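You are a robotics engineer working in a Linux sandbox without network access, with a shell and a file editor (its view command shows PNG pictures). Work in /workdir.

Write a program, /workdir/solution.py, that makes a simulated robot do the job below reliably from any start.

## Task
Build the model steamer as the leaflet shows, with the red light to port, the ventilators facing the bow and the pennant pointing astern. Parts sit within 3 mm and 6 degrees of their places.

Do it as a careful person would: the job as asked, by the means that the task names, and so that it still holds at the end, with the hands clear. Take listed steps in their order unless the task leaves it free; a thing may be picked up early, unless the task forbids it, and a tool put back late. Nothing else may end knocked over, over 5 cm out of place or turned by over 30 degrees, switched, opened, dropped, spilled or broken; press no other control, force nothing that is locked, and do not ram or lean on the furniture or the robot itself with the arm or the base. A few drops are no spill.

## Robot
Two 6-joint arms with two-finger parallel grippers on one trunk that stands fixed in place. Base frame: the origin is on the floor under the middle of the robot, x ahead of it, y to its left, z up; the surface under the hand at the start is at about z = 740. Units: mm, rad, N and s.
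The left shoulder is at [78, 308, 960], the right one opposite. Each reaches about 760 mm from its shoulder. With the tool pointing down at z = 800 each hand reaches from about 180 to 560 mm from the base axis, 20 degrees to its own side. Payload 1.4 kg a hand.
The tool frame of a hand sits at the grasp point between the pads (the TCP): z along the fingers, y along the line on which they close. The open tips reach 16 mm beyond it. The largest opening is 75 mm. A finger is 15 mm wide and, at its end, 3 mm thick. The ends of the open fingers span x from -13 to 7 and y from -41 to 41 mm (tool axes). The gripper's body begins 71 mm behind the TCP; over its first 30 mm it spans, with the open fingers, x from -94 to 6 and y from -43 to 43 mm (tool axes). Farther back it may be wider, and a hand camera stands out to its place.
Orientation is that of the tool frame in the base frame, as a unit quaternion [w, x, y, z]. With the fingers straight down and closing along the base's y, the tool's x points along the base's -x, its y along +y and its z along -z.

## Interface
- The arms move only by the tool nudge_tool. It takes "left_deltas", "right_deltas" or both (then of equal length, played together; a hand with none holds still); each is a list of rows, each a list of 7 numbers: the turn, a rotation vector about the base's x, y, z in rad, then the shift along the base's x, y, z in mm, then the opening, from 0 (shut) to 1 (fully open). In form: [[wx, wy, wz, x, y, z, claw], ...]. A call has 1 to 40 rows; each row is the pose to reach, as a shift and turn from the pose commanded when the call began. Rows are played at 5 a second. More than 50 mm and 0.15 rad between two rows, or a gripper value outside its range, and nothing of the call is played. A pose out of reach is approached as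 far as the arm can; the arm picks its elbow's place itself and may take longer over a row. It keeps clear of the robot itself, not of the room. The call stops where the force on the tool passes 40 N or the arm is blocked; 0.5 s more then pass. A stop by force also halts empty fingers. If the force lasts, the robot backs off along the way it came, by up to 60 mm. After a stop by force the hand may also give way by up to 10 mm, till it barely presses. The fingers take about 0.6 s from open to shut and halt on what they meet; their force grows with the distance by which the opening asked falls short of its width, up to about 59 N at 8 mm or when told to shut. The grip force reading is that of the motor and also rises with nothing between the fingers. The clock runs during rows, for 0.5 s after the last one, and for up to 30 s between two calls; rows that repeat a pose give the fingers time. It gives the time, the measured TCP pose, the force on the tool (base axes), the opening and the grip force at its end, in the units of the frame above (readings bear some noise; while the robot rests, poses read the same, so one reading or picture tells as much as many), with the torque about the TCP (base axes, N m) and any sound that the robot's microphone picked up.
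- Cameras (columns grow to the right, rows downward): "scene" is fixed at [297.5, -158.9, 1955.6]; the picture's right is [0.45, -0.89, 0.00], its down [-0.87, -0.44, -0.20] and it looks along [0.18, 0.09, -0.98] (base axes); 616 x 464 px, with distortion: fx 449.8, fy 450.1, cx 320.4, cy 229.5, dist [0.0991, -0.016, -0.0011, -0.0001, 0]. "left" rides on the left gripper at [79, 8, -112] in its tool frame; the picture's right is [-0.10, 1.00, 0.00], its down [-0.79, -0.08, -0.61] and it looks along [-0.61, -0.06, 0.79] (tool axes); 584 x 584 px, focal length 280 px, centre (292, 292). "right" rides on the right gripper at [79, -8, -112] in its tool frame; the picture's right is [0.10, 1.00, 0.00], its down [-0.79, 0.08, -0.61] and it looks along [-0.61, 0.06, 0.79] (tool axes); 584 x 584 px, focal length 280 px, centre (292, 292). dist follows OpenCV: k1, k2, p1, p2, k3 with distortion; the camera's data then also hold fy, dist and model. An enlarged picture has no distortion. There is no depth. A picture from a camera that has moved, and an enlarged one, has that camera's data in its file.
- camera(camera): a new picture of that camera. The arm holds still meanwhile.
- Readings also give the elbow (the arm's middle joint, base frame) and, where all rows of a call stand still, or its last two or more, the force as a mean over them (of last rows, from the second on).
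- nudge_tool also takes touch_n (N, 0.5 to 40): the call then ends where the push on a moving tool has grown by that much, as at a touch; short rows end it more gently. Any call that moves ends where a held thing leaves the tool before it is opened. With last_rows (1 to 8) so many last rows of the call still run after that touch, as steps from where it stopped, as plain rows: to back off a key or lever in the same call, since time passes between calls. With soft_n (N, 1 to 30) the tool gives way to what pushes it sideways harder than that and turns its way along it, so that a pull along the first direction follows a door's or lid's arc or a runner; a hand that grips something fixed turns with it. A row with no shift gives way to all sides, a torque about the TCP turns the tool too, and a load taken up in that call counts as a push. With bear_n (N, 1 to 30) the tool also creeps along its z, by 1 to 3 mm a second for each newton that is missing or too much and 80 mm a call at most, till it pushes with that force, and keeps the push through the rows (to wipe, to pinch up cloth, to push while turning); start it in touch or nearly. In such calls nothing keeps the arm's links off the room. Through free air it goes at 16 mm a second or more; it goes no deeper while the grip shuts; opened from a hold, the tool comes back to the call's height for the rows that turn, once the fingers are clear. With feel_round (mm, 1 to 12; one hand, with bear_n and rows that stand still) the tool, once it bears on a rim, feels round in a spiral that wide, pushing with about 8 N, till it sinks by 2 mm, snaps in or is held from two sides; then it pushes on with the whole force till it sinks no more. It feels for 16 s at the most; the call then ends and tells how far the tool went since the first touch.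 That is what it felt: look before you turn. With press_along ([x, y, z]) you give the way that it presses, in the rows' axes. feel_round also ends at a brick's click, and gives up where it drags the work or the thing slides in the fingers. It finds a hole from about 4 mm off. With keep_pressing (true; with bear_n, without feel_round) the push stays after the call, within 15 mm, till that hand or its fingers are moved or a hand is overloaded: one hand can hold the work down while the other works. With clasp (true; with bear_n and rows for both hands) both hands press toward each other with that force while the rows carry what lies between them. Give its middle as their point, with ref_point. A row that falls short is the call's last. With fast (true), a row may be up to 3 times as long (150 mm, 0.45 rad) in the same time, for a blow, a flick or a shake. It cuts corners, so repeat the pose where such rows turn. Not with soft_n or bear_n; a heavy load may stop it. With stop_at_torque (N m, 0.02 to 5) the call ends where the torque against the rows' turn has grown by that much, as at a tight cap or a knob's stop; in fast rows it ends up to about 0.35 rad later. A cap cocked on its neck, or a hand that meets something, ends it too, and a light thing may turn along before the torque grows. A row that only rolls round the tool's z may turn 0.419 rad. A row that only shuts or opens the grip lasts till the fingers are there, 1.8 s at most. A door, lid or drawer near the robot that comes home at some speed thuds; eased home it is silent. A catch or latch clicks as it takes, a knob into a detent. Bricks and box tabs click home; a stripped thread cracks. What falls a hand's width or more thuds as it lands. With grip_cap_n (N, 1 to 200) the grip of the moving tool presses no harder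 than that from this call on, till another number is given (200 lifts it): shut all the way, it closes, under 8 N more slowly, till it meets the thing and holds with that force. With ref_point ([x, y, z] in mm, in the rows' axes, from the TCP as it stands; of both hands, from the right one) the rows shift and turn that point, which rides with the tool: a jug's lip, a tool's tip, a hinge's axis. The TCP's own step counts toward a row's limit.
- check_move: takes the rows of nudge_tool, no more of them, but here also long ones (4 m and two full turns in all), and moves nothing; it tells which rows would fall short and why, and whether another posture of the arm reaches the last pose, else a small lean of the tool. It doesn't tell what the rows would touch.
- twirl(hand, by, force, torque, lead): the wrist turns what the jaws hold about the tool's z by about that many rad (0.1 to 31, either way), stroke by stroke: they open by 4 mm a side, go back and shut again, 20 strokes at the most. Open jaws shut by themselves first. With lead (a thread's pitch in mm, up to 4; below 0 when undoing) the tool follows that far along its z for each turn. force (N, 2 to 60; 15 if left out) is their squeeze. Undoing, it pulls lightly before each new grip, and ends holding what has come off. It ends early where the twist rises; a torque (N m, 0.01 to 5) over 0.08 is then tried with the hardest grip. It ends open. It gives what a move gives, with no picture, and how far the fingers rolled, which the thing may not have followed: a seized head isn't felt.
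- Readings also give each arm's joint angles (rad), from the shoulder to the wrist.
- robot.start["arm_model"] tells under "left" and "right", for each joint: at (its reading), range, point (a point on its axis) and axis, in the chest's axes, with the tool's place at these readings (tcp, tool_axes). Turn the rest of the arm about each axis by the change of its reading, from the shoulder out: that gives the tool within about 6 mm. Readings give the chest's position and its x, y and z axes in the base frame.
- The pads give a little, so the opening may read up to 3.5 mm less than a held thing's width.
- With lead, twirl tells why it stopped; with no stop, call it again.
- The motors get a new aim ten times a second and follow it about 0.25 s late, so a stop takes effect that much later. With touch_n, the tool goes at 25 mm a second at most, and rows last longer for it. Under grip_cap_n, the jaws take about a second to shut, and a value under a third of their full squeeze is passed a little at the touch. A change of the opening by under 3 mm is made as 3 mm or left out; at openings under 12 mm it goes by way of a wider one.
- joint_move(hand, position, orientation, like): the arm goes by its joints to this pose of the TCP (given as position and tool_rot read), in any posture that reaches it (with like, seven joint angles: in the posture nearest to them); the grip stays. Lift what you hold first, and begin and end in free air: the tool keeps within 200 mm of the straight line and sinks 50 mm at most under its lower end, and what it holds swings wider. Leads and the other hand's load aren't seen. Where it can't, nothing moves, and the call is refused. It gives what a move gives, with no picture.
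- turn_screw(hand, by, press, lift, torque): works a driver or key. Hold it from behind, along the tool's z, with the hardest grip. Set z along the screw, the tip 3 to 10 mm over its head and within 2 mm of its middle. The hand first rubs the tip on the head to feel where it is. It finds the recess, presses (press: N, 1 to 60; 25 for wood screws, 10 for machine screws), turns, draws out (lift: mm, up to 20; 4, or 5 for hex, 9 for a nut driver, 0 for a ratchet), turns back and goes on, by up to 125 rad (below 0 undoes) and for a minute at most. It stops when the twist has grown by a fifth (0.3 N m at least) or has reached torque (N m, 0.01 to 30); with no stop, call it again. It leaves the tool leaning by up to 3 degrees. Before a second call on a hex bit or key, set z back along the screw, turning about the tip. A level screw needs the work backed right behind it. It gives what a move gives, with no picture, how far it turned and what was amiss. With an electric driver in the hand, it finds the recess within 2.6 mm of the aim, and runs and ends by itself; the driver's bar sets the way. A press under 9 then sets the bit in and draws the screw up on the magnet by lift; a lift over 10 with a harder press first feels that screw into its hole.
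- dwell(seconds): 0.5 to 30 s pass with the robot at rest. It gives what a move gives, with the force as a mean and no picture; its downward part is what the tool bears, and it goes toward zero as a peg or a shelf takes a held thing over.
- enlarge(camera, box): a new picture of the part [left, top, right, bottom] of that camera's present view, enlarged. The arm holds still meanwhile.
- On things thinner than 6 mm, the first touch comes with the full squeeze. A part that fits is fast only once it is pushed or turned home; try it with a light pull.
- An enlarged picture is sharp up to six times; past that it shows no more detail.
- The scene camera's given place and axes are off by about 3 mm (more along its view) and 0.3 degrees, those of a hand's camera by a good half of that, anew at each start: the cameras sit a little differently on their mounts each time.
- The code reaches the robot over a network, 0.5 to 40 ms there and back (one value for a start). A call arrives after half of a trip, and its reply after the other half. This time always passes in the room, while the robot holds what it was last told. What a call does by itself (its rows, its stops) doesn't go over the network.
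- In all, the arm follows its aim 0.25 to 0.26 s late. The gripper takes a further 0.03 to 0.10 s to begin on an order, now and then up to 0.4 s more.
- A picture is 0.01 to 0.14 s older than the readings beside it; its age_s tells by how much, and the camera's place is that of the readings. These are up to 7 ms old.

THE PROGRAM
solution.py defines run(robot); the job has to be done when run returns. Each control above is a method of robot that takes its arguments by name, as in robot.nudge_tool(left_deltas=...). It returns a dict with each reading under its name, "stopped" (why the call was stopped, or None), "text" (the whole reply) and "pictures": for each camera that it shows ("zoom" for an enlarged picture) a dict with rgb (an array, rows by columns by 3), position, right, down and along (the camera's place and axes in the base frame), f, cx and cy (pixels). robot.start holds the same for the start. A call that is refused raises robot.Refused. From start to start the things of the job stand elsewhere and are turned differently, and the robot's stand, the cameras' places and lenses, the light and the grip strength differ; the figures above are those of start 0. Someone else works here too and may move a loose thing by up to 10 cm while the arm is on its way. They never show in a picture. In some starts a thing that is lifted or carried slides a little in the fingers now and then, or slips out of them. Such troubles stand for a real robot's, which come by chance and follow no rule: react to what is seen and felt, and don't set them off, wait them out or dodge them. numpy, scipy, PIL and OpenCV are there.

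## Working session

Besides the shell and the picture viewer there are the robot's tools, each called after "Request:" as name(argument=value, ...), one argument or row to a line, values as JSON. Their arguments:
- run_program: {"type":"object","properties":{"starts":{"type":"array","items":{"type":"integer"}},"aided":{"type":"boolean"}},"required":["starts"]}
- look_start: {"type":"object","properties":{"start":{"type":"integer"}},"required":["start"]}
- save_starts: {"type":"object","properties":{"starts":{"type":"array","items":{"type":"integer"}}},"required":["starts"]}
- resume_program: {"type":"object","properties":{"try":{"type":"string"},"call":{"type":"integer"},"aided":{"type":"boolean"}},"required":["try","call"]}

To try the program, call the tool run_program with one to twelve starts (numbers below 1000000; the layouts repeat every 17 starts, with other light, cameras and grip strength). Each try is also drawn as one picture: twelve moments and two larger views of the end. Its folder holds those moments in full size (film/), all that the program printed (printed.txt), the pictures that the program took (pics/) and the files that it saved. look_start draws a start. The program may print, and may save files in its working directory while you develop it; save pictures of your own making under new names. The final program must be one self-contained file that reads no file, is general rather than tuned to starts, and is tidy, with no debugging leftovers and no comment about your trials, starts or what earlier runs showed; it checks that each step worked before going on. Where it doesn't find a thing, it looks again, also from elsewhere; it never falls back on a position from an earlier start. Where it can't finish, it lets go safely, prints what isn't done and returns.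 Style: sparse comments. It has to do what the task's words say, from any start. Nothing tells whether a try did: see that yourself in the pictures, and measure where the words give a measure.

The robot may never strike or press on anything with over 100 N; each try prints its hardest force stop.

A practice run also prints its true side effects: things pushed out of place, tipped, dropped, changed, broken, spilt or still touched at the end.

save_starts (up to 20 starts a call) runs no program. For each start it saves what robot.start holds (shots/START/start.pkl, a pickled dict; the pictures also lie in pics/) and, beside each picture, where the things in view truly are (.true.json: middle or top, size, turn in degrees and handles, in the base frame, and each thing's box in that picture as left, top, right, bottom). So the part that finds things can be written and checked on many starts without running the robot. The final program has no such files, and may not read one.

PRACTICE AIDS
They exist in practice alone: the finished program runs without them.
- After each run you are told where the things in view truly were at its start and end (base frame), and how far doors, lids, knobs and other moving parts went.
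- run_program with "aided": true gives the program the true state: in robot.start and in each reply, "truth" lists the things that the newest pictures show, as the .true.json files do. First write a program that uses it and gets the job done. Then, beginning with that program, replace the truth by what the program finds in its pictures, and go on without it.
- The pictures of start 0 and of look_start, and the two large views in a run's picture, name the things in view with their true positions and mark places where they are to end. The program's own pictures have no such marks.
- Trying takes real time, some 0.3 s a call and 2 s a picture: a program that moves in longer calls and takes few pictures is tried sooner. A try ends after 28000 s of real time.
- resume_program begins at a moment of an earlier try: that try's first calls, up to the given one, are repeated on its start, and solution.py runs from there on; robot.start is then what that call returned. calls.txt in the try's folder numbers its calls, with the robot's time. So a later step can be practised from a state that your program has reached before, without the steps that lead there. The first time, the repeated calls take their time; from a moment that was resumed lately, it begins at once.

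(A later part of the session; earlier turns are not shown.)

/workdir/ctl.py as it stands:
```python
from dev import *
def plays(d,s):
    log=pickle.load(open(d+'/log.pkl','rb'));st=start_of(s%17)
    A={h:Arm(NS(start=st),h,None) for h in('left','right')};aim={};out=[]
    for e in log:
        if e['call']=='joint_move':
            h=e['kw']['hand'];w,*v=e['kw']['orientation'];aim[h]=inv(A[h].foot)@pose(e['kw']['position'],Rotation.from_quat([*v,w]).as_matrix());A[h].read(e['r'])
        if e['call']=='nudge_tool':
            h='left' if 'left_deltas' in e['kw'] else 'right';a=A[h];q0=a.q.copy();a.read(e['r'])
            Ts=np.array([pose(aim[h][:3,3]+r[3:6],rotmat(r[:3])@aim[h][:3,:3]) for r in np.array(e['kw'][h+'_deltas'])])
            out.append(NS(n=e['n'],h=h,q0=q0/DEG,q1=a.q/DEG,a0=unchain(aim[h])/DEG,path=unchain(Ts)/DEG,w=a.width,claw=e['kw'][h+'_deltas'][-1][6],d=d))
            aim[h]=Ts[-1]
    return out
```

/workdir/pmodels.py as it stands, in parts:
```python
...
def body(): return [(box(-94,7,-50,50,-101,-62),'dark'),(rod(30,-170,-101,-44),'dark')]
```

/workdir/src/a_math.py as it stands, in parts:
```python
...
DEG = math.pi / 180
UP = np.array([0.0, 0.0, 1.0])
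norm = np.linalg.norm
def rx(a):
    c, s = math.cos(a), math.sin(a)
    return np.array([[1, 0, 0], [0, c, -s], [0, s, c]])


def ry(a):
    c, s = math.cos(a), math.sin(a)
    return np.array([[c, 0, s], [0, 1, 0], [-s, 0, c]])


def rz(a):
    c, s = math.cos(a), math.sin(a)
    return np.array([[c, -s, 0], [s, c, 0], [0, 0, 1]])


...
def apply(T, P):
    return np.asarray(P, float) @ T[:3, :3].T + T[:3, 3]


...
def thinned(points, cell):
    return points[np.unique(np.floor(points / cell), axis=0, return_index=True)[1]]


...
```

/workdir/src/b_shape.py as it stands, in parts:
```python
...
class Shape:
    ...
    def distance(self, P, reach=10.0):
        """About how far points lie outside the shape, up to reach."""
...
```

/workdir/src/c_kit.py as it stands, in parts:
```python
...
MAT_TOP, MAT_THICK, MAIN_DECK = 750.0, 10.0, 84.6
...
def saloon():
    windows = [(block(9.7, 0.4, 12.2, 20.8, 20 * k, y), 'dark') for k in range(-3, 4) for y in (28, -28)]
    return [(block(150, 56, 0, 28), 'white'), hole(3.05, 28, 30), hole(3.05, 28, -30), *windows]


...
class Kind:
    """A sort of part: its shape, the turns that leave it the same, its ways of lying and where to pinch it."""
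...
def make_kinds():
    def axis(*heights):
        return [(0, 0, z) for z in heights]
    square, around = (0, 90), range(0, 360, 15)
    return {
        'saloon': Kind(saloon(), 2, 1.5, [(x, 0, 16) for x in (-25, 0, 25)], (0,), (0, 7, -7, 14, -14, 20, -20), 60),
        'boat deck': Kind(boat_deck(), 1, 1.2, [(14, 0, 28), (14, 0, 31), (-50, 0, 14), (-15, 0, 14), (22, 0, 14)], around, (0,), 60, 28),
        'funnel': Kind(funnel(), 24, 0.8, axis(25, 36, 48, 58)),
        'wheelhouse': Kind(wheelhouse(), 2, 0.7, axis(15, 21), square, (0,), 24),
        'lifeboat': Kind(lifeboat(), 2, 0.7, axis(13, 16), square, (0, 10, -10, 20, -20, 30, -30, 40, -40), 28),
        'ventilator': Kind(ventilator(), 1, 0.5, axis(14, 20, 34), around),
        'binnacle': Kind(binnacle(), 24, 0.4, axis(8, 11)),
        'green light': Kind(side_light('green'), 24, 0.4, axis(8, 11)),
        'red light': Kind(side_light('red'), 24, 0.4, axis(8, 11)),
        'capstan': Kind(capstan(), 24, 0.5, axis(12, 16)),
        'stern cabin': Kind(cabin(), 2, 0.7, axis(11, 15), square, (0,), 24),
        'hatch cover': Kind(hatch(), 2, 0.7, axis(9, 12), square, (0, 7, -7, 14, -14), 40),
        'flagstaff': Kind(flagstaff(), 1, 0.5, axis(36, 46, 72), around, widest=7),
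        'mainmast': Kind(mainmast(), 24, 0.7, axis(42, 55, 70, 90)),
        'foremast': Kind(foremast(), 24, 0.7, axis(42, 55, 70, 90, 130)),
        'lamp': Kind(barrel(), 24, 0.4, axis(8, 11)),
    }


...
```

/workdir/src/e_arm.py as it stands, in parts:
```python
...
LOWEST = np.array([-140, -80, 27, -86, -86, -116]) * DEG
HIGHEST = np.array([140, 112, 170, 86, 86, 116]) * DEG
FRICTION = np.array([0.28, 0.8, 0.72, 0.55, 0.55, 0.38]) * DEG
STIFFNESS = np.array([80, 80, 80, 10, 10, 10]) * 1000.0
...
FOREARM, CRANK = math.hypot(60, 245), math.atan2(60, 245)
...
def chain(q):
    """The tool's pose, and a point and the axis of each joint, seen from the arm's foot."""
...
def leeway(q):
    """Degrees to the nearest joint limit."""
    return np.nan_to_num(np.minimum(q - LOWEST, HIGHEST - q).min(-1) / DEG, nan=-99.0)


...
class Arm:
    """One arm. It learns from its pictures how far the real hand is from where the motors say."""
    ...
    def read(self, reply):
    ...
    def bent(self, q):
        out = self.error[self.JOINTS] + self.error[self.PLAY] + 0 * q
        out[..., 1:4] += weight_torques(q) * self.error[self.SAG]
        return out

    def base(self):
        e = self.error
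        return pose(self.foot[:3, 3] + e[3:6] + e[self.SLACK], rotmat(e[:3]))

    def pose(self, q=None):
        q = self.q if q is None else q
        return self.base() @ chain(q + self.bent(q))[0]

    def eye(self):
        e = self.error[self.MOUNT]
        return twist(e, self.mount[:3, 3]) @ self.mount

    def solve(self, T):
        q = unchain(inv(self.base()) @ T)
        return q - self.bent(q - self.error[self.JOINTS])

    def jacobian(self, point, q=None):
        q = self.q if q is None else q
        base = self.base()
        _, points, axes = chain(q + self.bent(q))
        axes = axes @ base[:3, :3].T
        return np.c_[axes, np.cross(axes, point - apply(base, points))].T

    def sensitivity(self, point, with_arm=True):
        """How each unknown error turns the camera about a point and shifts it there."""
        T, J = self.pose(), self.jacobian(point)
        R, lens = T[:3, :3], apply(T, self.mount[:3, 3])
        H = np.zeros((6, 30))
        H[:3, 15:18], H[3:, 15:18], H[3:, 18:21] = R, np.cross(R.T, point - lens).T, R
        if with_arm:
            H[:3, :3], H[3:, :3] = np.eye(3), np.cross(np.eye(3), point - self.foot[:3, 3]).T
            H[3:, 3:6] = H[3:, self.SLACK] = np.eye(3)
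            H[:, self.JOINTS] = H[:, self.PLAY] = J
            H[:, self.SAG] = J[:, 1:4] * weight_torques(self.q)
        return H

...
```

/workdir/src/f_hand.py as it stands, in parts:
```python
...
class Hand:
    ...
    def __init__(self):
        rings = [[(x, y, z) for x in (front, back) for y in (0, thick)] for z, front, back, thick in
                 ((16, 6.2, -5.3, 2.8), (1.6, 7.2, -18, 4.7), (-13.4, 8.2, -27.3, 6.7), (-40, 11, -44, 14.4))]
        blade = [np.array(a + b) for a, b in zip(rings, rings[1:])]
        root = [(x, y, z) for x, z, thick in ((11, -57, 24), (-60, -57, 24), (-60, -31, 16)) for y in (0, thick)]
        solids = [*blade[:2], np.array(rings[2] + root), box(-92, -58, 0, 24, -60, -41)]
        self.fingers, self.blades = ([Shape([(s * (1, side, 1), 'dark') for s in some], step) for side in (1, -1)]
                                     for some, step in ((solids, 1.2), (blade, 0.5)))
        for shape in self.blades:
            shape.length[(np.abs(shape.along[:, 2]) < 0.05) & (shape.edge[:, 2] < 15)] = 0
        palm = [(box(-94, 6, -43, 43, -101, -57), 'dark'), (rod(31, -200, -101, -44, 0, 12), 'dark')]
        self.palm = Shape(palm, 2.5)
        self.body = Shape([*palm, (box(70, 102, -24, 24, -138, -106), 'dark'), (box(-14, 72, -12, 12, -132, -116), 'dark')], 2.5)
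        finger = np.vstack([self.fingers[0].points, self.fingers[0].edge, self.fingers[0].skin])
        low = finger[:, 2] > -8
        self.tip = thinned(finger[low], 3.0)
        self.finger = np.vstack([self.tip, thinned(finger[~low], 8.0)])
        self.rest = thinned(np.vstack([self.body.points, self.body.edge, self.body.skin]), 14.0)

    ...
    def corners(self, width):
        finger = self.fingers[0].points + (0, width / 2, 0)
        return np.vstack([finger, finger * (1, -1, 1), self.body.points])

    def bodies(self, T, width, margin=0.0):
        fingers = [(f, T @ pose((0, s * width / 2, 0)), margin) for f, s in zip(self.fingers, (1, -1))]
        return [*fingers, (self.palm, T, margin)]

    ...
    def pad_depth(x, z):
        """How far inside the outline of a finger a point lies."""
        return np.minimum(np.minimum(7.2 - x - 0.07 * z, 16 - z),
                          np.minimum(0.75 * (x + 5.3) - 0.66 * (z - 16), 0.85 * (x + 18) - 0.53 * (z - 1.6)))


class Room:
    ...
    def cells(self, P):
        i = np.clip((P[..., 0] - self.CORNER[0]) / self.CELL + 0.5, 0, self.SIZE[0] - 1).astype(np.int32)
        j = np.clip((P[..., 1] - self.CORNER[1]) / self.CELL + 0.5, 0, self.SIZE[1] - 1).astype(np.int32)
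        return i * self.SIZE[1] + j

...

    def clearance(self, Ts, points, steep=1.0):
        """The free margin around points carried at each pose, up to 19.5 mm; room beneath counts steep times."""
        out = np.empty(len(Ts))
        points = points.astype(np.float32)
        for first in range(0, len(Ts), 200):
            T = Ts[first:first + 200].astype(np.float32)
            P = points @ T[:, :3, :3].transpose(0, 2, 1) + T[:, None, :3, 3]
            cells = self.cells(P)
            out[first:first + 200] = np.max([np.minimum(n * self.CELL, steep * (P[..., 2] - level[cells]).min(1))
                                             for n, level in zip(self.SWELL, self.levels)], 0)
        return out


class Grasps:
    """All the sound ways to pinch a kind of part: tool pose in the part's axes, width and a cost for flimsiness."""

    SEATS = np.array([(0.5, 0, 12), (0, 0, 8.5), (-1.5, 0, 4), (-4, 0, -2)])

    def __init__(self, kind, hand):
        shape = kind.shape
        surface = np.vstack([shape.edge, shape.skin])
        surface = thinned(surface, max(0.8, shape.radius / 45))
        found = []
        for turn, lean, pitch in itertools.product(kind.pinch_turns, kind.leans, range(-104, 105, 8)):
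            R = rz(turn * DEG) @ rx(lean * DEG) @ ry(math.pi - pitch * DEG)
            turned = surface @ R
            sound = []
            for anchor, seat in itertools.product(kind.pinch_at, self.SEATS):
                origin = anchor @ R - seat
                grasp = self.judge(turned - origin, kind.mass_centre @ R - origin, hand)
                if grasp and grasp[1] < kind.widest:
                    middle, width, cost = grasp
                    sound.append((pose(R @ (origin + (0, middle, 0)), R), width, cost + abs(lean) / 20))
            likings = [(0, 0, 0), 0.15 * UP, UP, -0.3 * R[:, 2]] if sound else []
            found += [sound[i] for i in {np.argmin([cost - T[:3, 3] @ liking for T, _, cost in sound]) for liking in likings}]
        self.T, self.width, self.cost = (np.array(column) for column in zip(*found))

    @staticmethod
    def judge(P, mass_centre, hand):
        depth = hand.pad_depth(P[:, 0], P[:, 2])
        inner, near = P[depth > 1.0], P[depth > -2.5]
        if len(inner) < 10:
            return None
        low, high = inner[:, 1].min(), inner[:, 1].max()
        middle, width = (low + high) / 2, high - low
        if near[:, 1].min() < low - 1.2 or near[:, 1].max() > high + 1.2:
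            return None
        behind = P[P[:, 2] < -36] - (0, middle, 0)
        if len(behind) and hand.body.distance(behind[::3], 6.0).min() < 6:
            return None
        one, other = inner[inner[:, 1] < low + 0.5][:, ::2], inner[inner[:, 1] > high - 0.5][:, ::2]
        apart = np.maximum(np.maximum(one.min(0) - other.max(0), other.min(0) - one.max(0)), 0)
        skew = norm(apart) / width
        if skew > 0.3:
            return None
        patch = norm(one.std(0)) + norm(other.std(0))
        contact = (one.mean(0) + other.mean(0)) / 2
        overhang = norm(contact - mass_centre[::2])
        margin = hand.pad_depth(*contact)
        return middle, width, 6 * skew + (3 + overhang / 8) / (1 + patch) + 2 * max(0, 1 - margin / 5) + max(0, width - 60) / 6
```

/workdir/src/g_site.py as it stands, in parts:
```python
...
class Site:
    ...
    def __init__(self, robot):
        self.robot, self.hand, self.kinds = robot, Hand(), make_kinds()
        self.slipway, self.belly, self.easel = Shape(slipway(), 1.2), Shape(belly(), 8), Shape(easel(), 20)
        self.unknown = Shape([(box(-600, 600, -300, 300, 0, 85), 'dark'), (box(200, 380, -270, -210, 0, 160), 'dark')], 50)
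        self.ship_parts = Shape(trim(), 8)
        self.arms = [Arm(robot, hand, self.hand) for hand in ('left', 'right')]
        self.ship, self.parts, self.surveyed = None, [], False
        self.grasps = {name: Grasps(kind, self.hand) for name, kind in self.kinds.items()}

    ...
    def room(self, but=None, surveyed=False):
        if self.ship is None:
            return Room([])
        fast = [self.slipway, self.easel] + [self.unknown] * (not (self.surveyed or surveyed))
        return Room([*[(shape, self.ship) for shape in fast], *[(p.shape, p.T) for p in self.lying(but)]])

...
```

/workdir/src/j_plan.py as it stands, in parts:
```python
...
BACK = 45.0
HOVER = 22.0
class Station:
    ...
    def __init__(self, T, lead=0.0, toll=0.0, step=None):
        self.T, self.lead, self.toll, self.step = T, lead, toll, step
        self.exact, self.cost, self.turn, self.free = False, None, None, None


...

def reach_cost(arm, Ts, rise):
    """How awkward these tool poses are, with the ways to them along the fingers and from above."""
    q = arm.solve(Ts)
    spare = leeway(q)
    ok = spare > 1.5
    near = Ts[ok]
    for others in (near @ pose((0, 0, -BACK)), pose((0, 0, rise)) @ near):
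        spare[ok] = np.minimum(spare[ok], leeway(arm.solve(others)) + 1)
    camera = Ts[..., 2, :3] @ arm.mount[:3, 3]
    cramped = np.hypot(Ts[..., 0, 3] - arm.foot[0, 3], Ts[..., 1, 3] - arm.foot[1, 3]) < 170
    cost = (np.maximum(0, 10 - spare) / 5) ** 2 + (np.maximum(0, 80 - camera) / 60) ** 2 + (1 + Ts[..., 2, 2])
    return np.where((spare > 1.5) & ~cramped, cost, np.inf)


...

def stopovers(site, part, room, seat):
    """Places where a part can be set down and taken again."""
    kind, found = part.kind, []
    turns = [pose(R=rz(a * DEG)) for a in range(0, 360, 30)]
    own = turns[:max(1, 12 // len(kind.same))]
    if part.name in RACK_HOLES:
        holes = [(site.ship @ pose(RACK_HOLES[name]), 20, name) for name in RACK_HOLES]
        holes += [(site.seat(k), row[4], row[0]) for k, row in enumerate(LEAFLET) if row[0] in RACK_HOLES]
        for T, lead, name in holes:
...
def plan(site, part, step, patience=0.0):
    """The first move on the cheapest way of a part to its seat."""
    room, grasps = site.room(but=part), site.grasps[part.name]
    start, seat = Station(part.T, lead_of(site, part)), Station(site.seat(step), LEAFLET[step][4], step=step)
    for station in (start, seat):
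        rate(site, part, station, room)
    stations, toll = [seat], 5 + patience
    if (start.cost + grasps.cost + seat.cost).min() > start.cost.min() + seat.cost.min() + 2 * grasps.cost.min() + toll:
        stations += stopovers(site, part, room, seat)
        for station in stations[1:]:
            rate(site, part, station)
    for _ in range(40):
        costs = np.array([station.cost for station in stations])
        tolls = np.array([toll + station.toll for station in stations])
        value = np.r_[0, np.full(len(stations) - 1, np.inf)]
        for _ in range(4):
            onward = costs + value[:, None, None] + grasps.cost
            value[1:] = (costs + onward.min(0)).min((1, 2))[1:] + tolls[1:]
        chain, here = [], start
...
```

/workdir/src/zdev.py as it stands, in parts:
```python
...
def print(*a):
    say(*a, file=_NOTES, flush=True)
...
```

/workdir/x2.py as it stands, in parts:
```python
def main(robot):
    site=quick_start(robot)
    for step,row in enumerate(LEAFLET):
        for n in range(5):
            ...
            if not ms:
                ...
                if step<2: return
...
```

View /workdir/v/m.png

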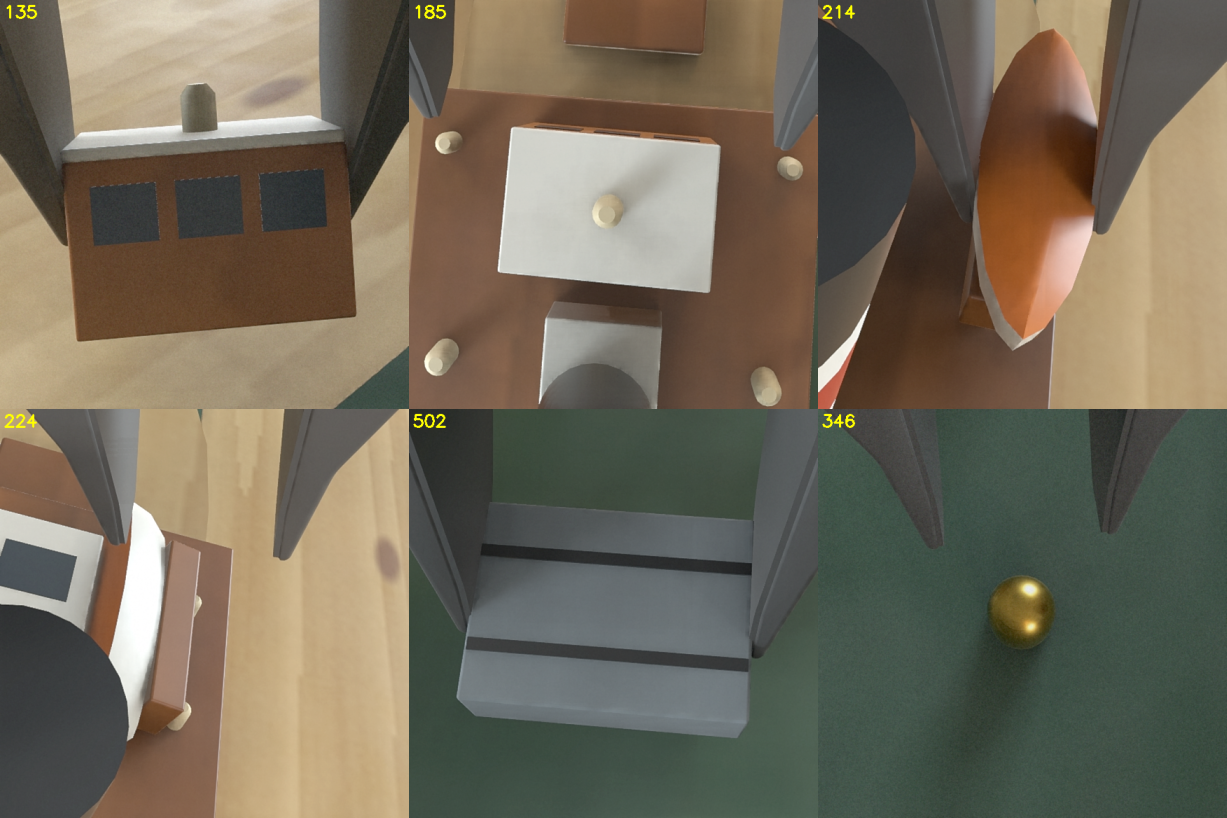

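```bash
cd /workdir && cat > t45.py <<'E'
from ctl import *
for d,s,last in (('runs/012_start16',16,557),('runs/012_start3',3,186)):
  P=[p for p in plays(d,s) if p.n<last]
  for h in('left','right'):
    rows=[p for p in P if p.h==h and len(p.path)>=6 and np.abs(p.path[-1]-p.path[-2]).max()>.1 and np.abs(p.path[-2]-p.path[-3]).max()<1e-2]
    print(d,h,len(rows))
    for j in range(6):
        X=np.array([(np.sign(p.path[-2,j]-p.path[-1,j]),p.q1[j]-p.path[-1,j],abs(p.path[-1,j]-p.q0[j])) for p in rows if abs(p.path[-2,j]-p.path[-1,j])>.25 and not(p.claw==0 and (p.w>50 or 59<p.n<97))])
        out=[]
        for sg in(1,-1):
            for lo,hi in((.2,1),(1,5),(5,999)):
                x=X[(X[:,0]==sg)&(X[:,2]>lo)&(X[:,2]<=hi),1]
                out.append(f'{np.median(x):5.2f}±{1.5*np.median(np.abs(x-np.median(x))):.2f}({len(x):2d})' if len(x) else ' '*14)
        print('  j',j,' '.join(out[:3]),'|',' '.join(out[3:]))
  for p in P:
    if p.claw==0 and p.w>50 and len(p.path)>6 and p.n<42: print('   saloon',p.n,np.sign(p.path[-2]-p.path[-1]),p.q1-p.path[-1],'per N',Arm.jacobian(NS(base=lambda:np.eye(4),bent=lambda q:0*q),chain(p.q1*DEG)[0][:3,3],p.q1*DEG)[5]*-1/STIFFNESS/DEG)
E
python3 t45.py
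```

```text
runs/012_start16 left 35
  j 0 -0.10±0.08( 2) -0.07±0.11( 2)                |  0.02±0.05( 6)  0.16±0.01( 3)               
  j 1 -0.34±0.11( 4) -0.05±0.27( 9) -0.24±0.62(10) |  0.19±0.07( 2)  0.33±0.22( 5)  0.65±0.11( 4)
  j 2                 0.00±0.17( 6)  0.43±0.31( 2) | -0.26±0.14( 4)  0.14±0.29( 9)  0.41±0.58( 5)
  j 3 -0.47±0.00( 1) -0.20±0.56( 7) -0.37±0.31( 5) | -0.46±0.01( 2)  0.34±0.10( 7) -0.00±0.10( 2)
  j 4  0.07±0.10( 5) -0.09±0.13( 2)                |  0.02±0.20( 6)                              
  j 5 -0.01±0.00( 1)  0.02±0.17( 4) -0.21±0.00( 1) |  0.04±0.19( 7) -0.03±0.18( 3)               
runs/012_start16 right 80
  j 0 -0.15±0.01( 4) -0.12±0.08( 8)                |  0.03±0.08( 7)  0.02±0.10(10)               
  j 1 -0.06±0.28(15) -0.09±0.34(23) -0.13±0.54(13) |  0.40±0.00( 1)  0.25±0.12(16)  0.08±0.06( 2)
  j 2  0.81±0.20( 2)  0.59±0.11(11)  0.00±0.09( 3) | -0.02±0.19( 7)  0.24±0.24(17)  0.50±0.47(11)
  j 3 -0.10±0.00( 1) -0.25±0.29( 5) -0.31±0.24(16) |                -0.22±0.27(26)  0.26±0.37( 2)
  j 4 -0.02±0.16( 5) -0.17±0.00( 1)                | -0.09±0.14(16)  0.02±0.25( 2)               
  j 5  0.09±0.23( 5) -0.16±0.14( 6)  0.04±0.00( 1) |  0.07±0.13(12) -0.22±0.14(10)               
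   saloon 36 [-1. -1. -1.  1. -1. -1.] [-0.08  1.   -0.38  0.46  0.03 -0.03] per N [-0.    0.35  0.18 -0.02 -0.15  0.03]
   saloon 39 [1. 1. 0. 0. 1. 1.] [ 0.07 -0.36  0.76 -0.04 -0.04  0.39] per N [-0.    0.34  0.18  0.07 -0.14  0.02]
runs/012_start3 left 15
  j 0                -0.09±0.08( 3)                | -0.04±0.00( 1)                              
  j 1 -0.05±0.15( 3) -0.18±0.26( 6) -0.81±0.00( 1) |                 0.42±0.10( 4)  0.72±0.00( 1)
  j 2                 0.37±0.34( 3)  0.19±0.12( 2) |                -0.05±0.03( 5)               
  j 3                -0.03±0.43( 3)  0.12±0.00( 1) |                 0.06±0.09( 5) -0.01±0.00( 1)
  j 4 -0.09±0.21( 2)  0.21±0.09( 3)                |  0.07±0.00( 1)                              
  j 5 -0.18±0.00( 1) -0.22±0.08( 3)                |  0.10±0.02( 2)                              
runs/012_start3 right 21
  j 0                -0.16±0.01( 2)                |  0.05±0.10( 3)  0.02±0.04( 4)               
  j 1                 0.03±0.11( 6) -0.32±0.35( 4) |                 0.36±0.43( 2)  0.57±0.00( 1)
  j 2                 0.20±0.05( 3)                | -0.18±0.05( 3) -0.12±1.04( 3)  0.39±0.00( 1)
  j 3                -0.22±0.13( 2) -4.71±6.17( 2) |  0.10±0.51( 2)  0.26±0.06( 4)               
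  j 4  0.10±0.10( 2) -0.08±0.03( 2)                | -0.10±0.16( 3)                              
  j 5 -0.07±0.00( 1) -0.32±0.06( 2)                | -0.02±0.05( 2)  0.04±0.07( 4)               
   saloon 33 [-1. -1. -1.  1. -1. -1.] [-0.16  0.85  0.58  0.66 -0.17 -0.01] per N [-0.    0.41  0.24  0.46 -0.2   0.03]
   saloon 36 [0. 1. 1. 0. 0. 1.] [ 0.21  0.77 -0.3   0.75  0.45  0.31] per N [-0.    0.38  0.22  0.37  0.22  0.04]
   saloon 39 [-1. -1.  1. -1. -1. -1.] [ 0.25 -0.2   1.15 -0.02  0.29  0.32] per N [-0.    0.38  0.23  0.38  0.23  0.04]
```

```bash
cd /workdir && cat t34.py t35.py t36.py
```

```text
from dev import *
t=time.time();site=Site(NS(start=start_of(0)));print('init',time.time()-t,{n:len(g.T) for n,g in site.grasps.items()})
TR=pickle.load(open('truth.pkl','rb'))
def setup(s):
    V=pickle.load(open(f'views/{s}.pkl','rb'));site.ship=V['true'];site.surveyed=True
    site.parts=[p for p in (true_part(site,t) for t in TR[s]) if p]
    for p in site.parts:
        if p.tilt>60:
            R=rz(yaw_of(p.T))@[r for r in p.kind.rests if abs(r[2,2])<.5][0][:3,:3]
            p.T=laid(p.kind,R[None],p.centre[:2],site.room(but=p) if 0 else Room([(site.slipway,site.ship)]))[0]
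    have=[p.name for p in site.parts]
    for n,h in RACK_HOLES.items():
        if n not in have: site.parts.append(Part(n,site.kinds[n],site.ship@pose(h)))
        for p in site.parts:
            if p.name==n: p.T=site.ship@pose(h)
    if 'lamp' not in have: site.parts.append(Part('lamp',site.kinds['lamp'],site.ship@pose((-390,80,-10))))
def describe(m):
    G=m.grasp;a=m.arm
    T0=m.part.T@m.start_turn@G;T1=m.goal.T@m.goal_turn@G
    return f"{a.hand[0]} w{m.width:.0f} tilt {180-tilt_of(T0)/DEG:.0f}>{180-tilt_of(T1)/DEG:.0f} lee {leeway(a.solve(T0)):.0f}/{leeway(a.solve(T1)):.0f} open +{m.start_opening-m.width:.0f}/+{m.goal_opening-m.width:.0f} c{m.cost:.1f}"+('' if m.goal.step is not None else f' ->{apply(inv(site.ship),m.goal.T[:3,3]).round()}t{tilt_of(m.goal.T)/DEG:.0f}')
if __name__=='__main__':
  for s in map(int,sys.argv[1:]):
    setup(s);print('START',s)
    for step,row in enumerate(LEAFLET):
        t=time.time();out=[]
        for n in range(5):
            ms=[m for m in (plan(site,p,step) for p in site.parts if p.name==row[0] and p.step is None) if m]
            if not ms: out.append('NO PLAN');break
            m=min(ms,key=lambda m:m.cost);out.append(describe(m));m.part.T=m.goal.T
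            if m.goal.step is not None: m.part.step=step;break
        if not ms:
            p=[p for p in site.parts if p.name==row[0] and p.step is None]
            if p: p[0].T=site.seat(step);p[0].step=step
        print(f' {row[0]:12s} {time.time()-t:4.1f}s',' | '.join(out))
from t34 import *
def why(s,step):
    setup(s)
    for k in range(step):
        p=[p for p in site.parts if p.name==LEAFLET[k][0] and p.step is None][0];p.T=site.seat(k);p.step=k
    part=[p for p in site.parts if p.name==LEAFLET[step][0] and p.step is None][0]
    g=site.grasps[part.name];room=site.room(but=part)
    print('==',s,part.name,step)
    for nm,T,lead in(('start',part.T,3),('seat',site.seat(step),LEAFLET[step][4])):
        Ts=(T@part.kind.same)[:,None]@g.T
        for arm in site.arms:
            c=reach_cost(arm,Ts,lead+HOVER);i=np.argwhere(np.isfinite(c));rows=[]
            for a,b in i[::max(1,len(i)//1500)]:
                pts=site.hand.points(g.width[b]+3)
                cl=[room.clearance(Ts[a,b][None]@pose((0,0,-k)),pts,3)[0] for k in(0,15,45)]
                Tt=Ts[a,b];rows.append((min(cl),cl,round(180-tilt_of(Tt)/DEG),round(math.atan2(-Tt[1,0],-Tt[0,0])/DEG),round(Tt[2,1],2),round(g.width[b]),g.T[b][:3,3].round(),round(c[a,b],1),round(g.cost[b],1)))
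            rows.sort(key=lambda r:-r[0])
            print(' ',nm,arm.hand,len(i),'free',sum(r[0]>1 for r in rows))
            for r in rows[:3]: print('     ',np.array(r[1]),*r[2:])
if __name__=='__main__':
    for s,step in eval(sys.argv[1]): why(s,step)
from t34 import *
def seatonly(s,step,show=2):
    setup(s)
    for k in range(step):
        p=[p for p in site.parts if p.name==LEAFLET[k][0] and p.step is None][0];p.T=site.seat(k);p.step=k
    part=[p for p in site.parts if p.name==LEAFLET[step][0] and p.step is None][0]
    site.parts=[p for p in site.parts if p.step is not None or p is part]
    g=site.grasps[part.name];room=site.room(but=part)
    T=site.seat(step);Ts=(T@part.kind.same)[:,None]@g.T
    ground=np.array([(G[2,:3]@site.hand.corners(w+3).T).min()+G[2,3] for G,w in zip(g.T,g.width)])
    print('==',s,part.name,step)
    rows=[]
    for arm in site.arms:
        c=reach_cost(arm,Ts,LEAFLET[step][4]+HOVER);i=np.argwhere(np.isfinite(c))
        for a,b in i[::max(1,len(i)//1500)]:
            pts=site.hand.points(g.width[b]+3);Tt=Ts[a,b]
            cl=min(room.clearance(Tt[None]@pose((0,0,-k)),pts,3)[0]+.1*k for k in(0,15,45))
            lv=min(5,np.searchsorted(np.array(Room.SWELL)*1.5,cl+.01));P=apply(Tt,pts);j=(P[:,2]-room.levels[lv][room.cells(P)]).argmin()
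            rows.append((round(cl,1),arm.hand[0],'tilt',round(180-tilt_of(Tt)/DEG),'lean',round(math.asin(Tt[2,1])/DEG),'w',round(g.width[b]),'gnd',round(ground[b]),'c',round(c[a,b],1),round(g.cost[b],1),'hit',pts[j].round(),apply(inv(site.ship),P[j]).round()))
    rows.sort(key=lambda r:-r[0])
    for r in [r for r in rows if r[9]>1][:show]+[r for r in rows if r[9]<=1][:1]: print('    ',*r)
if __name__=='__main__':
    for s,steps in eval(sys.argv[1]):
        for step in steps: seatonly(s,step)
```

```bash
cd /workdir && cp -r src src_ctx3 && python3 - <<'E'
import re
def sub(f,a,b,n=1):
    s=open(f).read();assert s.count(a)>=1,(f,a);open(f,'w').write(s.replace(a,b) if n==0 else s.replace(a,b,n))
sub('src/f_hand.py',"((11, -57, 24), (-60, -57, 24), (-60, -31, 16))","((11, -57, 19.5), (-60, -57, 19.5), (-60, -31, 13))")
sub('src/e_arm.py',"HIGHEST = np.array([140, 112, 170,","HIGHEST = np.array([140, 112, 154,")
s=open('src/f_hand.py').read()
i=s.index('class Grasps:')
s=s[:i]+'''class Grasps:
    """Ways to pinch a part: the tool's poses in the part's axes, the widths, and a cost for flimsiness."""

    def __init__(self, found):
        self.T, self.width, self.cost = (np.array(column) for column in zip(*found))


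def judge_pinch(P, mass_centre, hand):
    """The middle, the width and the cost of pinching points P, given in tool axes; None if that is unsound."""
    depth = hand.pad_depth(P[:, 0], P[:, 2])
    inner, near = P[depth > 0.3], P[depth > -2.2]
    if len(inner) < 10:
        return None
    low, high = inner[:, 1].min(), inner[:, 1].max()
    middle, width = (low + high) / 2, high - low
    beyond = max(low - near[:, 1].min(), near[:, 1].max() - high)
    if beyond > 1.8 or width < 4:
        return None
    one, other = inner[inner[:, 1] < low + 0.5][:, ::2], inner[inner[:, 1] > high - 0.5][:, ::2]
    skew = norm(np.maximum(np.maximum(one.min(0) - other.max(0), other.min(0) - one.max(0)), 0)) / width
    behind = P[P[:, 2] < -36][::3] - (0, middle, 0)
    if skew > 0.3 or len(behind) and hand.body.distance(behind, 6.0).min() < 6:
        return None
    patch = norm(one.std(0)) + norm(other.std(0))
    contact = (one.mean(0) + other.mean(0)) / 2
    overhang, margin = norm(contact - mass_centre[::2]), hand.pad_depth(*contact)
    return middle, width, (6 * skew + (3 + overhang / 8) / (1 + patch) + 4 * max(0, 1 - margin / 4.5) + beyond
                           + max(0, width - 60) / 6)


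def find_grasps(kind, hand):
    """For each turn of the hand about a kind of part: the soundest pinch, and sound ones that keep the hand far off."""
    pad_spots = np.array([(0.5, 0, 12), (-4, 0, 10), (0, 0, 8), (-9, 0, 4), (-1.5, 0, 3), (-4, 0, -2)])
    surface = thinned(np.vstack([kind.shape.edge, kind.shape.skin]), max(0.8, kind.shape.radius / 45))
    pitches = [*range(-168, -100, 12), *range(-96, 97, 6), *range(108, 181, 12)]
    found = []
    for turn, lean, pitch in itertools.product(kind.pinch_turns, kind.leans, pitches):
        if lean and not -40 < pitch < 80:
            continue
        R = rz(turn * DEG) @ rx(lean * DEG) @ ry(math.pi - pitch * DEG)
        turned, sound = surface @ R, []
        for anchor in kind.pinch_at @ R:
            close = turned[(norm((turned - anchor)[:, ::2], axis=1) < 45) | (turned[:, 2] < anchor[2] - 30)]
            for origin in anchor - pad_spots:
                grasp = judge_pinch(close - origin, kind.mass_centre @ R - origin, hand)
                if grasp and grasp[1] < kind.widest:
                    sound.append((pose(R @ (origin + (0, grasp[0], 0)), R), grasp[1], grasp[2] + (lean / 18) ** 2))
        likings = [(0, 0, 0), 0.15 * UP, 0.8 * UP, -0.3 * R[:, 2], -0.5 * UP * np.sign(abs(pitch) - 90)] if sound else []
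        found += [sound[i] for i in {np.argmin([cost - T[:3, 3] @ liking for T, _, cost in sound]) for liking in likings}]
    return Grasps(found)
'''
open('src/f_hand.py','w').write(s)
sub('src/g_site.py',"{name: Grasps(kind, self.hand) for","{name: find_grasps(kind, self.hand) for")
sub('src/c_kit.py',"""Kind(saloon(), 2, 1.5, [(x, 0, 16) for x in (-25, 0, 25)], (0,), (0, 7, -7, 14, -14, 20, -20), 60)""","""Kind(saloon(), 2, 1.5, [(x, 0, z) for x in (-30, 0, 30) for z in (14, 18)], (0,), leans(30, 6), 60)""")
sub('src/c_kit.py',"axis(13, 16), square, (0, 10, -10, 20, -20, 30, -30, 40, -40), 28)","axis(13, 15, 17), square, leans(40, 8), 28)")
sub('src/c_kit.py',"axis(9, 12), square, (0, 7, -7, 14, -14), 40)","axis(8, 10, 12), square, leans(24, 6), 40)")
sub('src/c_kit.py',"axis(11, 15), square, (0,), 24)","axis(11, 14, 17), square, leans(18, 6), 24)")
sub('src/c_kit.py',"axis(15, 21), square, (0,), 24)","axis(15, 20, 24), square, leans(18, 6), 24)")
sub('src/c_kit.py',"0.4, axis(8, 11))","0.4, axis(7, 9.5, 12))",0)
sub('src/c_kit.py',"""    square, around =""","""
    def leans(most, step):
        return range(-most, most + 1, step)
    square, around =""")
s=open('src/j_plan.py').read()
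i=s.index('def reach_cost');j=s.index('def stopovers')
s=s[:i]+'''def reach_cost(site, arm, Ts, rise):
    """How awkward these tool poses are, with the ways to them along the fingers and from above."""
    spare = leeway(arm.solve(Ts))
    ok = spare > 1.5
    near = Ts[ok]
    back = near @ pose((0, 0, -BACK))
    least = np.min([spare[ok], *[leeway(arm.solve(T)) + 1 for T in (back, pose((0, 0, rise)) @ near)]], 0)
    camera = near[:, 2, :3] @ arm.mount[:3, 3]
    from_trunk = site.hand.from_trunk(back)
    cost = np.full(spare.shape, np.inf)
    cost[ok] = np.where((least > 1.5) & (from_trunk > 0), 1 + near[:, 2, 2], np.inf)
    cost[ok] += sum((np.maximum(0, wanted - have) / unit) ** 2
                    for wanted, have, unit in ((12, least, 6), (80, camera, 60), (30, from_trunk, 25)))
    return cost


def rate(site, part, station, grasps, room=None):
    """Fills in a station's costs; without the room, only the level under the part counts as an obstacle."""
    Ts = (station.T @ part.kind.same)[:, None] @ grasps.T
    costs = np.array([reach_cost(site, arm, Ts, station.lead + HOVER / 2) for arm in site.arms])
    free, widths = np.zeros(Ts.shape[:2]), np.ceil(grasps.width / 2) * 2
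    floor = MAT_TOP - MAT_THICK if room else apply(station.T, part.kind.rim)[:, 2].min()
    for width in np.unique(widths):
        wanted = np.isfinite(costs.min(0)) & (widths == width)
        some = pose((0, 0, station.drop)) @ Ts[wanted]
        clear = 3 * ((some[:, 2, :3] @ site.hand.corners(width + 2).T).min(1, initial=1e3) + some[:, 2, 3] - floor)
        for back in (0, 15, BACK) if room else ():
            i = np.flatnonzero(clear > 1)
            points = site.hand.points(width + 2)
            clear[i] = np.minimum(clear[i], 0.1 * back + room.clearance(some[i] @ pose((0, 0, -back)), points, 3))
        free[wanted] = clear
    costs += np.where(free > 1, (np.maximum(0, 12 - free) / 3.5) ** 2, np.inf)
    for arm, cost in zip(site.arms, costs) if room else ():
        cost[np.isfinite(cost)] += np.where(room.above(arm.limb(arm.solve(Ts[np.isfinite(cost)]))) > 0, 0, np.inf)
    station.cost, station.turn, station.exact = costs.min(1), costs.argmin(1), room is not None
    station.free = free[station.turn, np.arange(len(widths))]


'''+s[j:]
s=s.replace("rate(site, part, station, room)","rate(site, part, station, grasps, room)").replace("rate(site, part, station)","rate(site, part, station, grasps)")
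s=s.replace("""        self.exact, self.cost""","""        self.drop = 0.0 if step is None else np.clip(lead - 5, 0, 8)
        self.exact, self.cost""")
open('src/j_plan.py','w').write(s)
sub('src/f_hand.py',"""    def bodies(self, T""","""    def from_trunk(self, Ts):
        \"\"\"How far the hand, at each pose, stays ahead of the space that the robot keeps free around itself.\"\"\"
        return (Ts[:, 0, :3] @ self.body.points.T).min(1) + Ts[:, 0, 3] - 150 + np.maximum(np.abs(Ts[:, 1, 3]) - 420, 0)

    def bodies(self, T""")
sub('src/f_hand.py',"""    def clearance(self""","""    def above(self, P):
        \"\"\"For each set of points, their least height above whatever stands near them.\"\"\"
        return (P[..., 2] - self.levels[-1][self.cells(P)]).min(-1)

    def clearance(self""")
sub('src/e_arm.py',"""    def sensitivity(self""","""    def limb(self, q):
        \"\"\"For each row of joint angles, points along the underside of the wrist and the forearm.\"\"\"
        q = q + self.bent(q)
        upper, fore, link = (np.stack([np.sin(a), np.cos(a)], -1) for a in (q[:, 1], q[:, 1:3].sum(1) - CRANK, q[:, 1:4].sum(1)))
        wrist = 264 * upper + FOREARM * fore + (20, 0)
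        line = np.stack([wrist + 74 * link, wrist + 37 * link, *[wrist - k * fore for k in (0, 35, 70, 110)]], 1)
        c, s = np.cos(q[:, :1]), np.sin(q[:, :1])
        return apply(self.base(), np.concatenate([np.stack([c * line[..., 0] - s * y, s * line[..., 0] + c * y, line[..., 1] - 42], -1)
                                                  for y in (-22, 22)], 1))

    def sensitivity(self""")
E
export OMP_NUM_THREADS=1 OPENBLAS_NUM_THREADS=1; (python3 t34.py 0 16 > o1.txt & python3 t34.py 8 4 > o2.txt; wait); cat o1.txt o2.txt
```

```text
init 24.320584297180176 {'saloon': 798, 'boat deck': 1252, 'funnel': 124, 'wheelhouse': 946, 'lifeboat': 1276, 'ventilator': 3056, 'binnacle': 173, 'green light': 162, 'red light': 162, 'capstan': 137, 'stern cabin': 1040, 'hatch cover': 1458, 'flagstaff': 2169, 'mainmast': 125, 'foremast': 125, 'lamp': 138}
START 0
 saloon        0.1s r w59 tilt 38>38 lee 22/34 open +16/+16 c2.5
 boat deck     0.1s r w10 tilt 30>30 lee 35/25 open +15/+18 c2.0
 funnel        0.1s l w26 tilt 54>54 lee 21/28 open +18/+18 c4.8
 wheelhouse    1.5s l w30 tilt 6>6 lee 23/25 open +18/+18 c6.4 ->[-117. -115.    0.]t0 | r w45 tilt 31>31 lee 17/19 open +14/+14 c0.8
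 lifeboat      2.7s l w20 tilt 52>52 lee 24/23 open +18/+9 c7.5
 lifeboat      0.1s r w20 tilt 20>20 lee 49/17 open +16/+9 c3.0
 ventilator    4.8s r w18 tilt 60>60 lee 33/25 open +14/+7 c10.1
 ventilator    0.1s r w15 tilt 36>36 lee 58/51 open +18/+14 c1.6
 binnacle      0.7s l w15 tilt 0>0 lee 23/19 open +18/+18 c11.5 ->[-117. -115.    0.]t0 | r w15 tilt 30>30 lee 56/23 open +11/+6 c6.0
 red light     0.1s r w13 tilt 30>30 lee 26/12 open +17/+5 c12.0
 green light   0.1s r w13 tilt 18>18 lee 14/9 open +12/+6 c5.7
 capstan       0.7s l w22 tilt 30>30 lee 21/50 open +17/+14 c7.0 ->[-117. -115.    0.]t0 | r w22 tilt 24>24 lee 17/18 open +18/+16 c0.8
 stern cabin   0.1s l w28 tilt 24>24 lee 52/15 open +18/+18 c0.7
 hatch cover   0.2s l w47 tilt 25>25 lee 24/8 open +12/+6 c6.2
 hatch cover   0.1s r w47 tilt 13>13 lee 22/20 open +14/+6 c5.7
 flagstaff     9.1s r w6 tilt 12>12 lee 33/32 open +14/+9 c17.9 ->[ 330. -240.    0.]t0 | r w7 tilt 54>54 lee 8/16 open +18/+9 c9.6
 mainmast      0.1s r w10 tilt 48>48 lee 21/28 open +14/+18 c3.0
 foremast      0.1s r w10 tilt 24>24 lee 32/13 open +18/+18 c0.4
 lamp          0.6s l w18 tilt 30>30 lee 10/48 open +14/+18 c12.0 ->[-198. -106.    0.]t0 | r w18 tilt 30>30 lee 19/35 open +18/+6 c5.7
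START 16
 saloon        0.1s r w58 tilt 13>13 lee 28/25 open +17/+17 c0.7
 boat deck     0.1s r w26 tilt 24>24 lee 36/16 open +18/+13 c0.4
 funnel        0.1s l w26 tilt 48>48 lee 60/18 open +18/+9 c4.7
 wheelhouse    1.6s l w44 tilt 24>24 lee 15/55 open +18/+18 c6.2 ->[-113. -128.    0.]t0 | r w45 tilt 6>6 lee 21/17 open +18/+18 c0.6
 lifeboat      0.2s r w20 tilt 20>20 lee 33/18 open +16/+9 c3.0
 lifeboat      0.1s r w20 tilt 24>24 lee 50/22 open +13/+9 c2.3
 ventilator    7.3s r w18 tilt 36>36 lee 45/21 open +7/+6 c11.1
 ventilator    0.1s r w18 tilt 30>30 lee 52/54 open +14/+13 c2.7
 binnacle      0.7s l w15 tilt 12>12 lee 12/19 open +15/+13 c10.6 ->[-194. -101.    0.]t0 | r w15 tilt 18>18 lee 37/24 open +13/+6 c5.1
 red light     0.1s r w13 tilt 18>18 lee 39/18 open +6/+6 c9.7
 green light   0.1s NO PLAN
 capstan       0.1s r w22 tilt 30>30 lee 12/39 open +18/+14 c1.4
 stern cabin   0.1s l w28 tilt 24>24 lee 34/29 open +18/+18 c0.6
 hatch cover   0.2s l w47 tilt 31>31 lee 37/21 open +11/+6 c7.4
 hatch cover   0.1s r w46 tilt 0>0 lee 41/17 open +18/+10 c1.4
 flagstaff     4.1s r w6 tilt 12>12 lee 27/22 open +18/+18 c10.0 ->[145.   0.  65.]t0 | r w6 tilt 42>42 lee 47/16 open +18/+18 c3.2
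 mainmast      0.1s r w10 tilt 42>42 lee 31/10 open +18/+18 c0.8
 foremast      0.1s r w10 tilt 24>24 lee 28/21 open +18/+18 c0.4
 lamp          0.6s l w18 tilt 18>18 lee 15/30 open +14/+14 c11.0 ->[-248.  -74.    0.]t0 | r w18 tilt 24>24 lee 17/33 open +14/+6 c5.3
init 24.736403465270996 {'saloon': 798, 'boat deck': 1252, 'funnel': 124, 'wheelhouse': 946, 'lifeboat': 1276, 'ventilator': 3056, 'binnacle': 173, 'green light': 162, 'red light': 162, 'capstan': 137, 'stern cabin': 1040, 'hatch cover': 1458, 'flagstaff': 2169, 'mainmast': 125, 'foremast': 125, 'lamp': 138}
START 8
 saloon        0.2s l w60 tilt 35>35 lee 39/12 open +7/+15 c8.1
 boat deck     0.1s r w10 tilt 54>54 lee 36/20 open +18/+18 c6.1
 funnel        0.1s l w26 tilt 48>48 lee 58/18 open +18/+18 c3.7
 wheelhouse    1.4s l w30 tilt 6>6 lee 34/25 open +18/+18 c8.8 ->[-107. -129.    0.]t0 | r w33 tilt 43>43 lee 30/26 open +14/+14 c3.5
 lifeboat      2.6s l w20 tilt 32>32 lee 28/11 open +18/+8 c9.8
 lifeboat      0.1s l w20 tilt 29>29 lee 15/12 open +14/+11 c2.5
 ventilator    8.6s NO PLAN
 ventilator    4.0s r w18 tilt 54>54 lee 32/22 open +18/+9 c6.8
 binnacle      0.1s NO PLAN
 red light     0.1s NO PLAN
 green light   0.1s r w13 tilt 36>36 lee 27/23 open +16/+6 c7.0
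 capstan       0.1s r w22 tilt 54>54 lee 13/20 open +10/+14 c6.1
 stern cabin   0.1s l w28 tilt 30>30 lee 40/22 open +18/+18 c0.9
 hatch cover   0.2s l w35 tilt 31>31 lee 29/17 open +13/+6 c6.9
 hatch cover   0.1s r w35 tilt 36>36 lee 21/24 open +12/+6 c7.1
 flagstaff     9.6s r w6 tilt 18>18 lee 38/12 open +18/+14 c23.7 ->[ 330. -240.    0.]t0 | l w6 tilt 60>60 lee 27/35 open +5/+14 c15.5
 mainmast      1.2s l w10 tilt 60>60 lee 20/39 open +18/+18 c6.3
 foremast      0.1s r w7 tilt 42>42 lee 26/27 open +18/+18 c2.3
 lamp          0.6s l w18 tilt 48>48 lee 22/17 open +13/+17 c16.0 ->[199. -93.   0.]t0 | r w18 tilt 42>42 lee 43/29 open +17/+6 c7.3
START 4
 saloon        0.1s l w58 tilt 31>31 lee 38/11 open +17/+17 c1.1
 boat deck     0.1s NO PLAN
 funnel        0.1s l w26 tilt 54>54 lee 14/24 open +18/+18 c4.8
 wheelhouse    0.1s l w31 tilt 48>48 lee 35/13 open +18/+14 c4.3
 lifeboat      0.2s l w20 tilt 34>34 lee 14/14 open +15/+9 c3.2
 lifeboat      0.1s l w20 tilt 20>20 lee 33/17 open +18/+9 c2.4
 ventilator    8.0s r w19 tilt 54>54 lee 40/27 open +14/+5 c11.8
 ventilator    0.1s r w15 tilt 36>36 lee 47/25 open +18/+14 c1.6
 binnacle      0.1s l w15 tilt 42>42 lee 29/15 open +13/+6 c8.1
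 red light     0.1s r w13 tilt 54>54 lee 33/14 open +13/+5 c14.6
 green light   0.1s r w13 tilt 24>24 lee 55/19 open +11/+6 c5.9
 capstan       0.1s l w22 tilt 54>54 lee 33/14 open +18/+14 c5.1
 stern cabin   0.1s l w28 tilt 18>18 lee 41/18 open +18/+18 c0.5
 hatch cover   0.2s l w47 tilt 8>8 lee 24/14 open +11/+6 c6.5
 hatch cover   0.1s r w35 tilt 31>31 lee 48/36 open +13/+6 c6.4
 flagstaff    15.2s r w6 tilt 18>18 lee 25/21 open +14/+13 c22.0 ->[ 330. -240.    0.]t0 | r w6 tilt 36>36 lee 11/47 open +13/+18 c16.0 ->[145.   0.  65.]t0 | l w7 tilt 54>54 lee 25/28 open +18/+9 c8.0
 mainmast      1.4s r w10 tilt 60>60 lee 6/19 open +18/+18 c7.1
 foremast      0.1s r w7 tilt 48>48 lee 30/10 open +18/+18 c1.5
 lamp          0.5s NO PLAN
```

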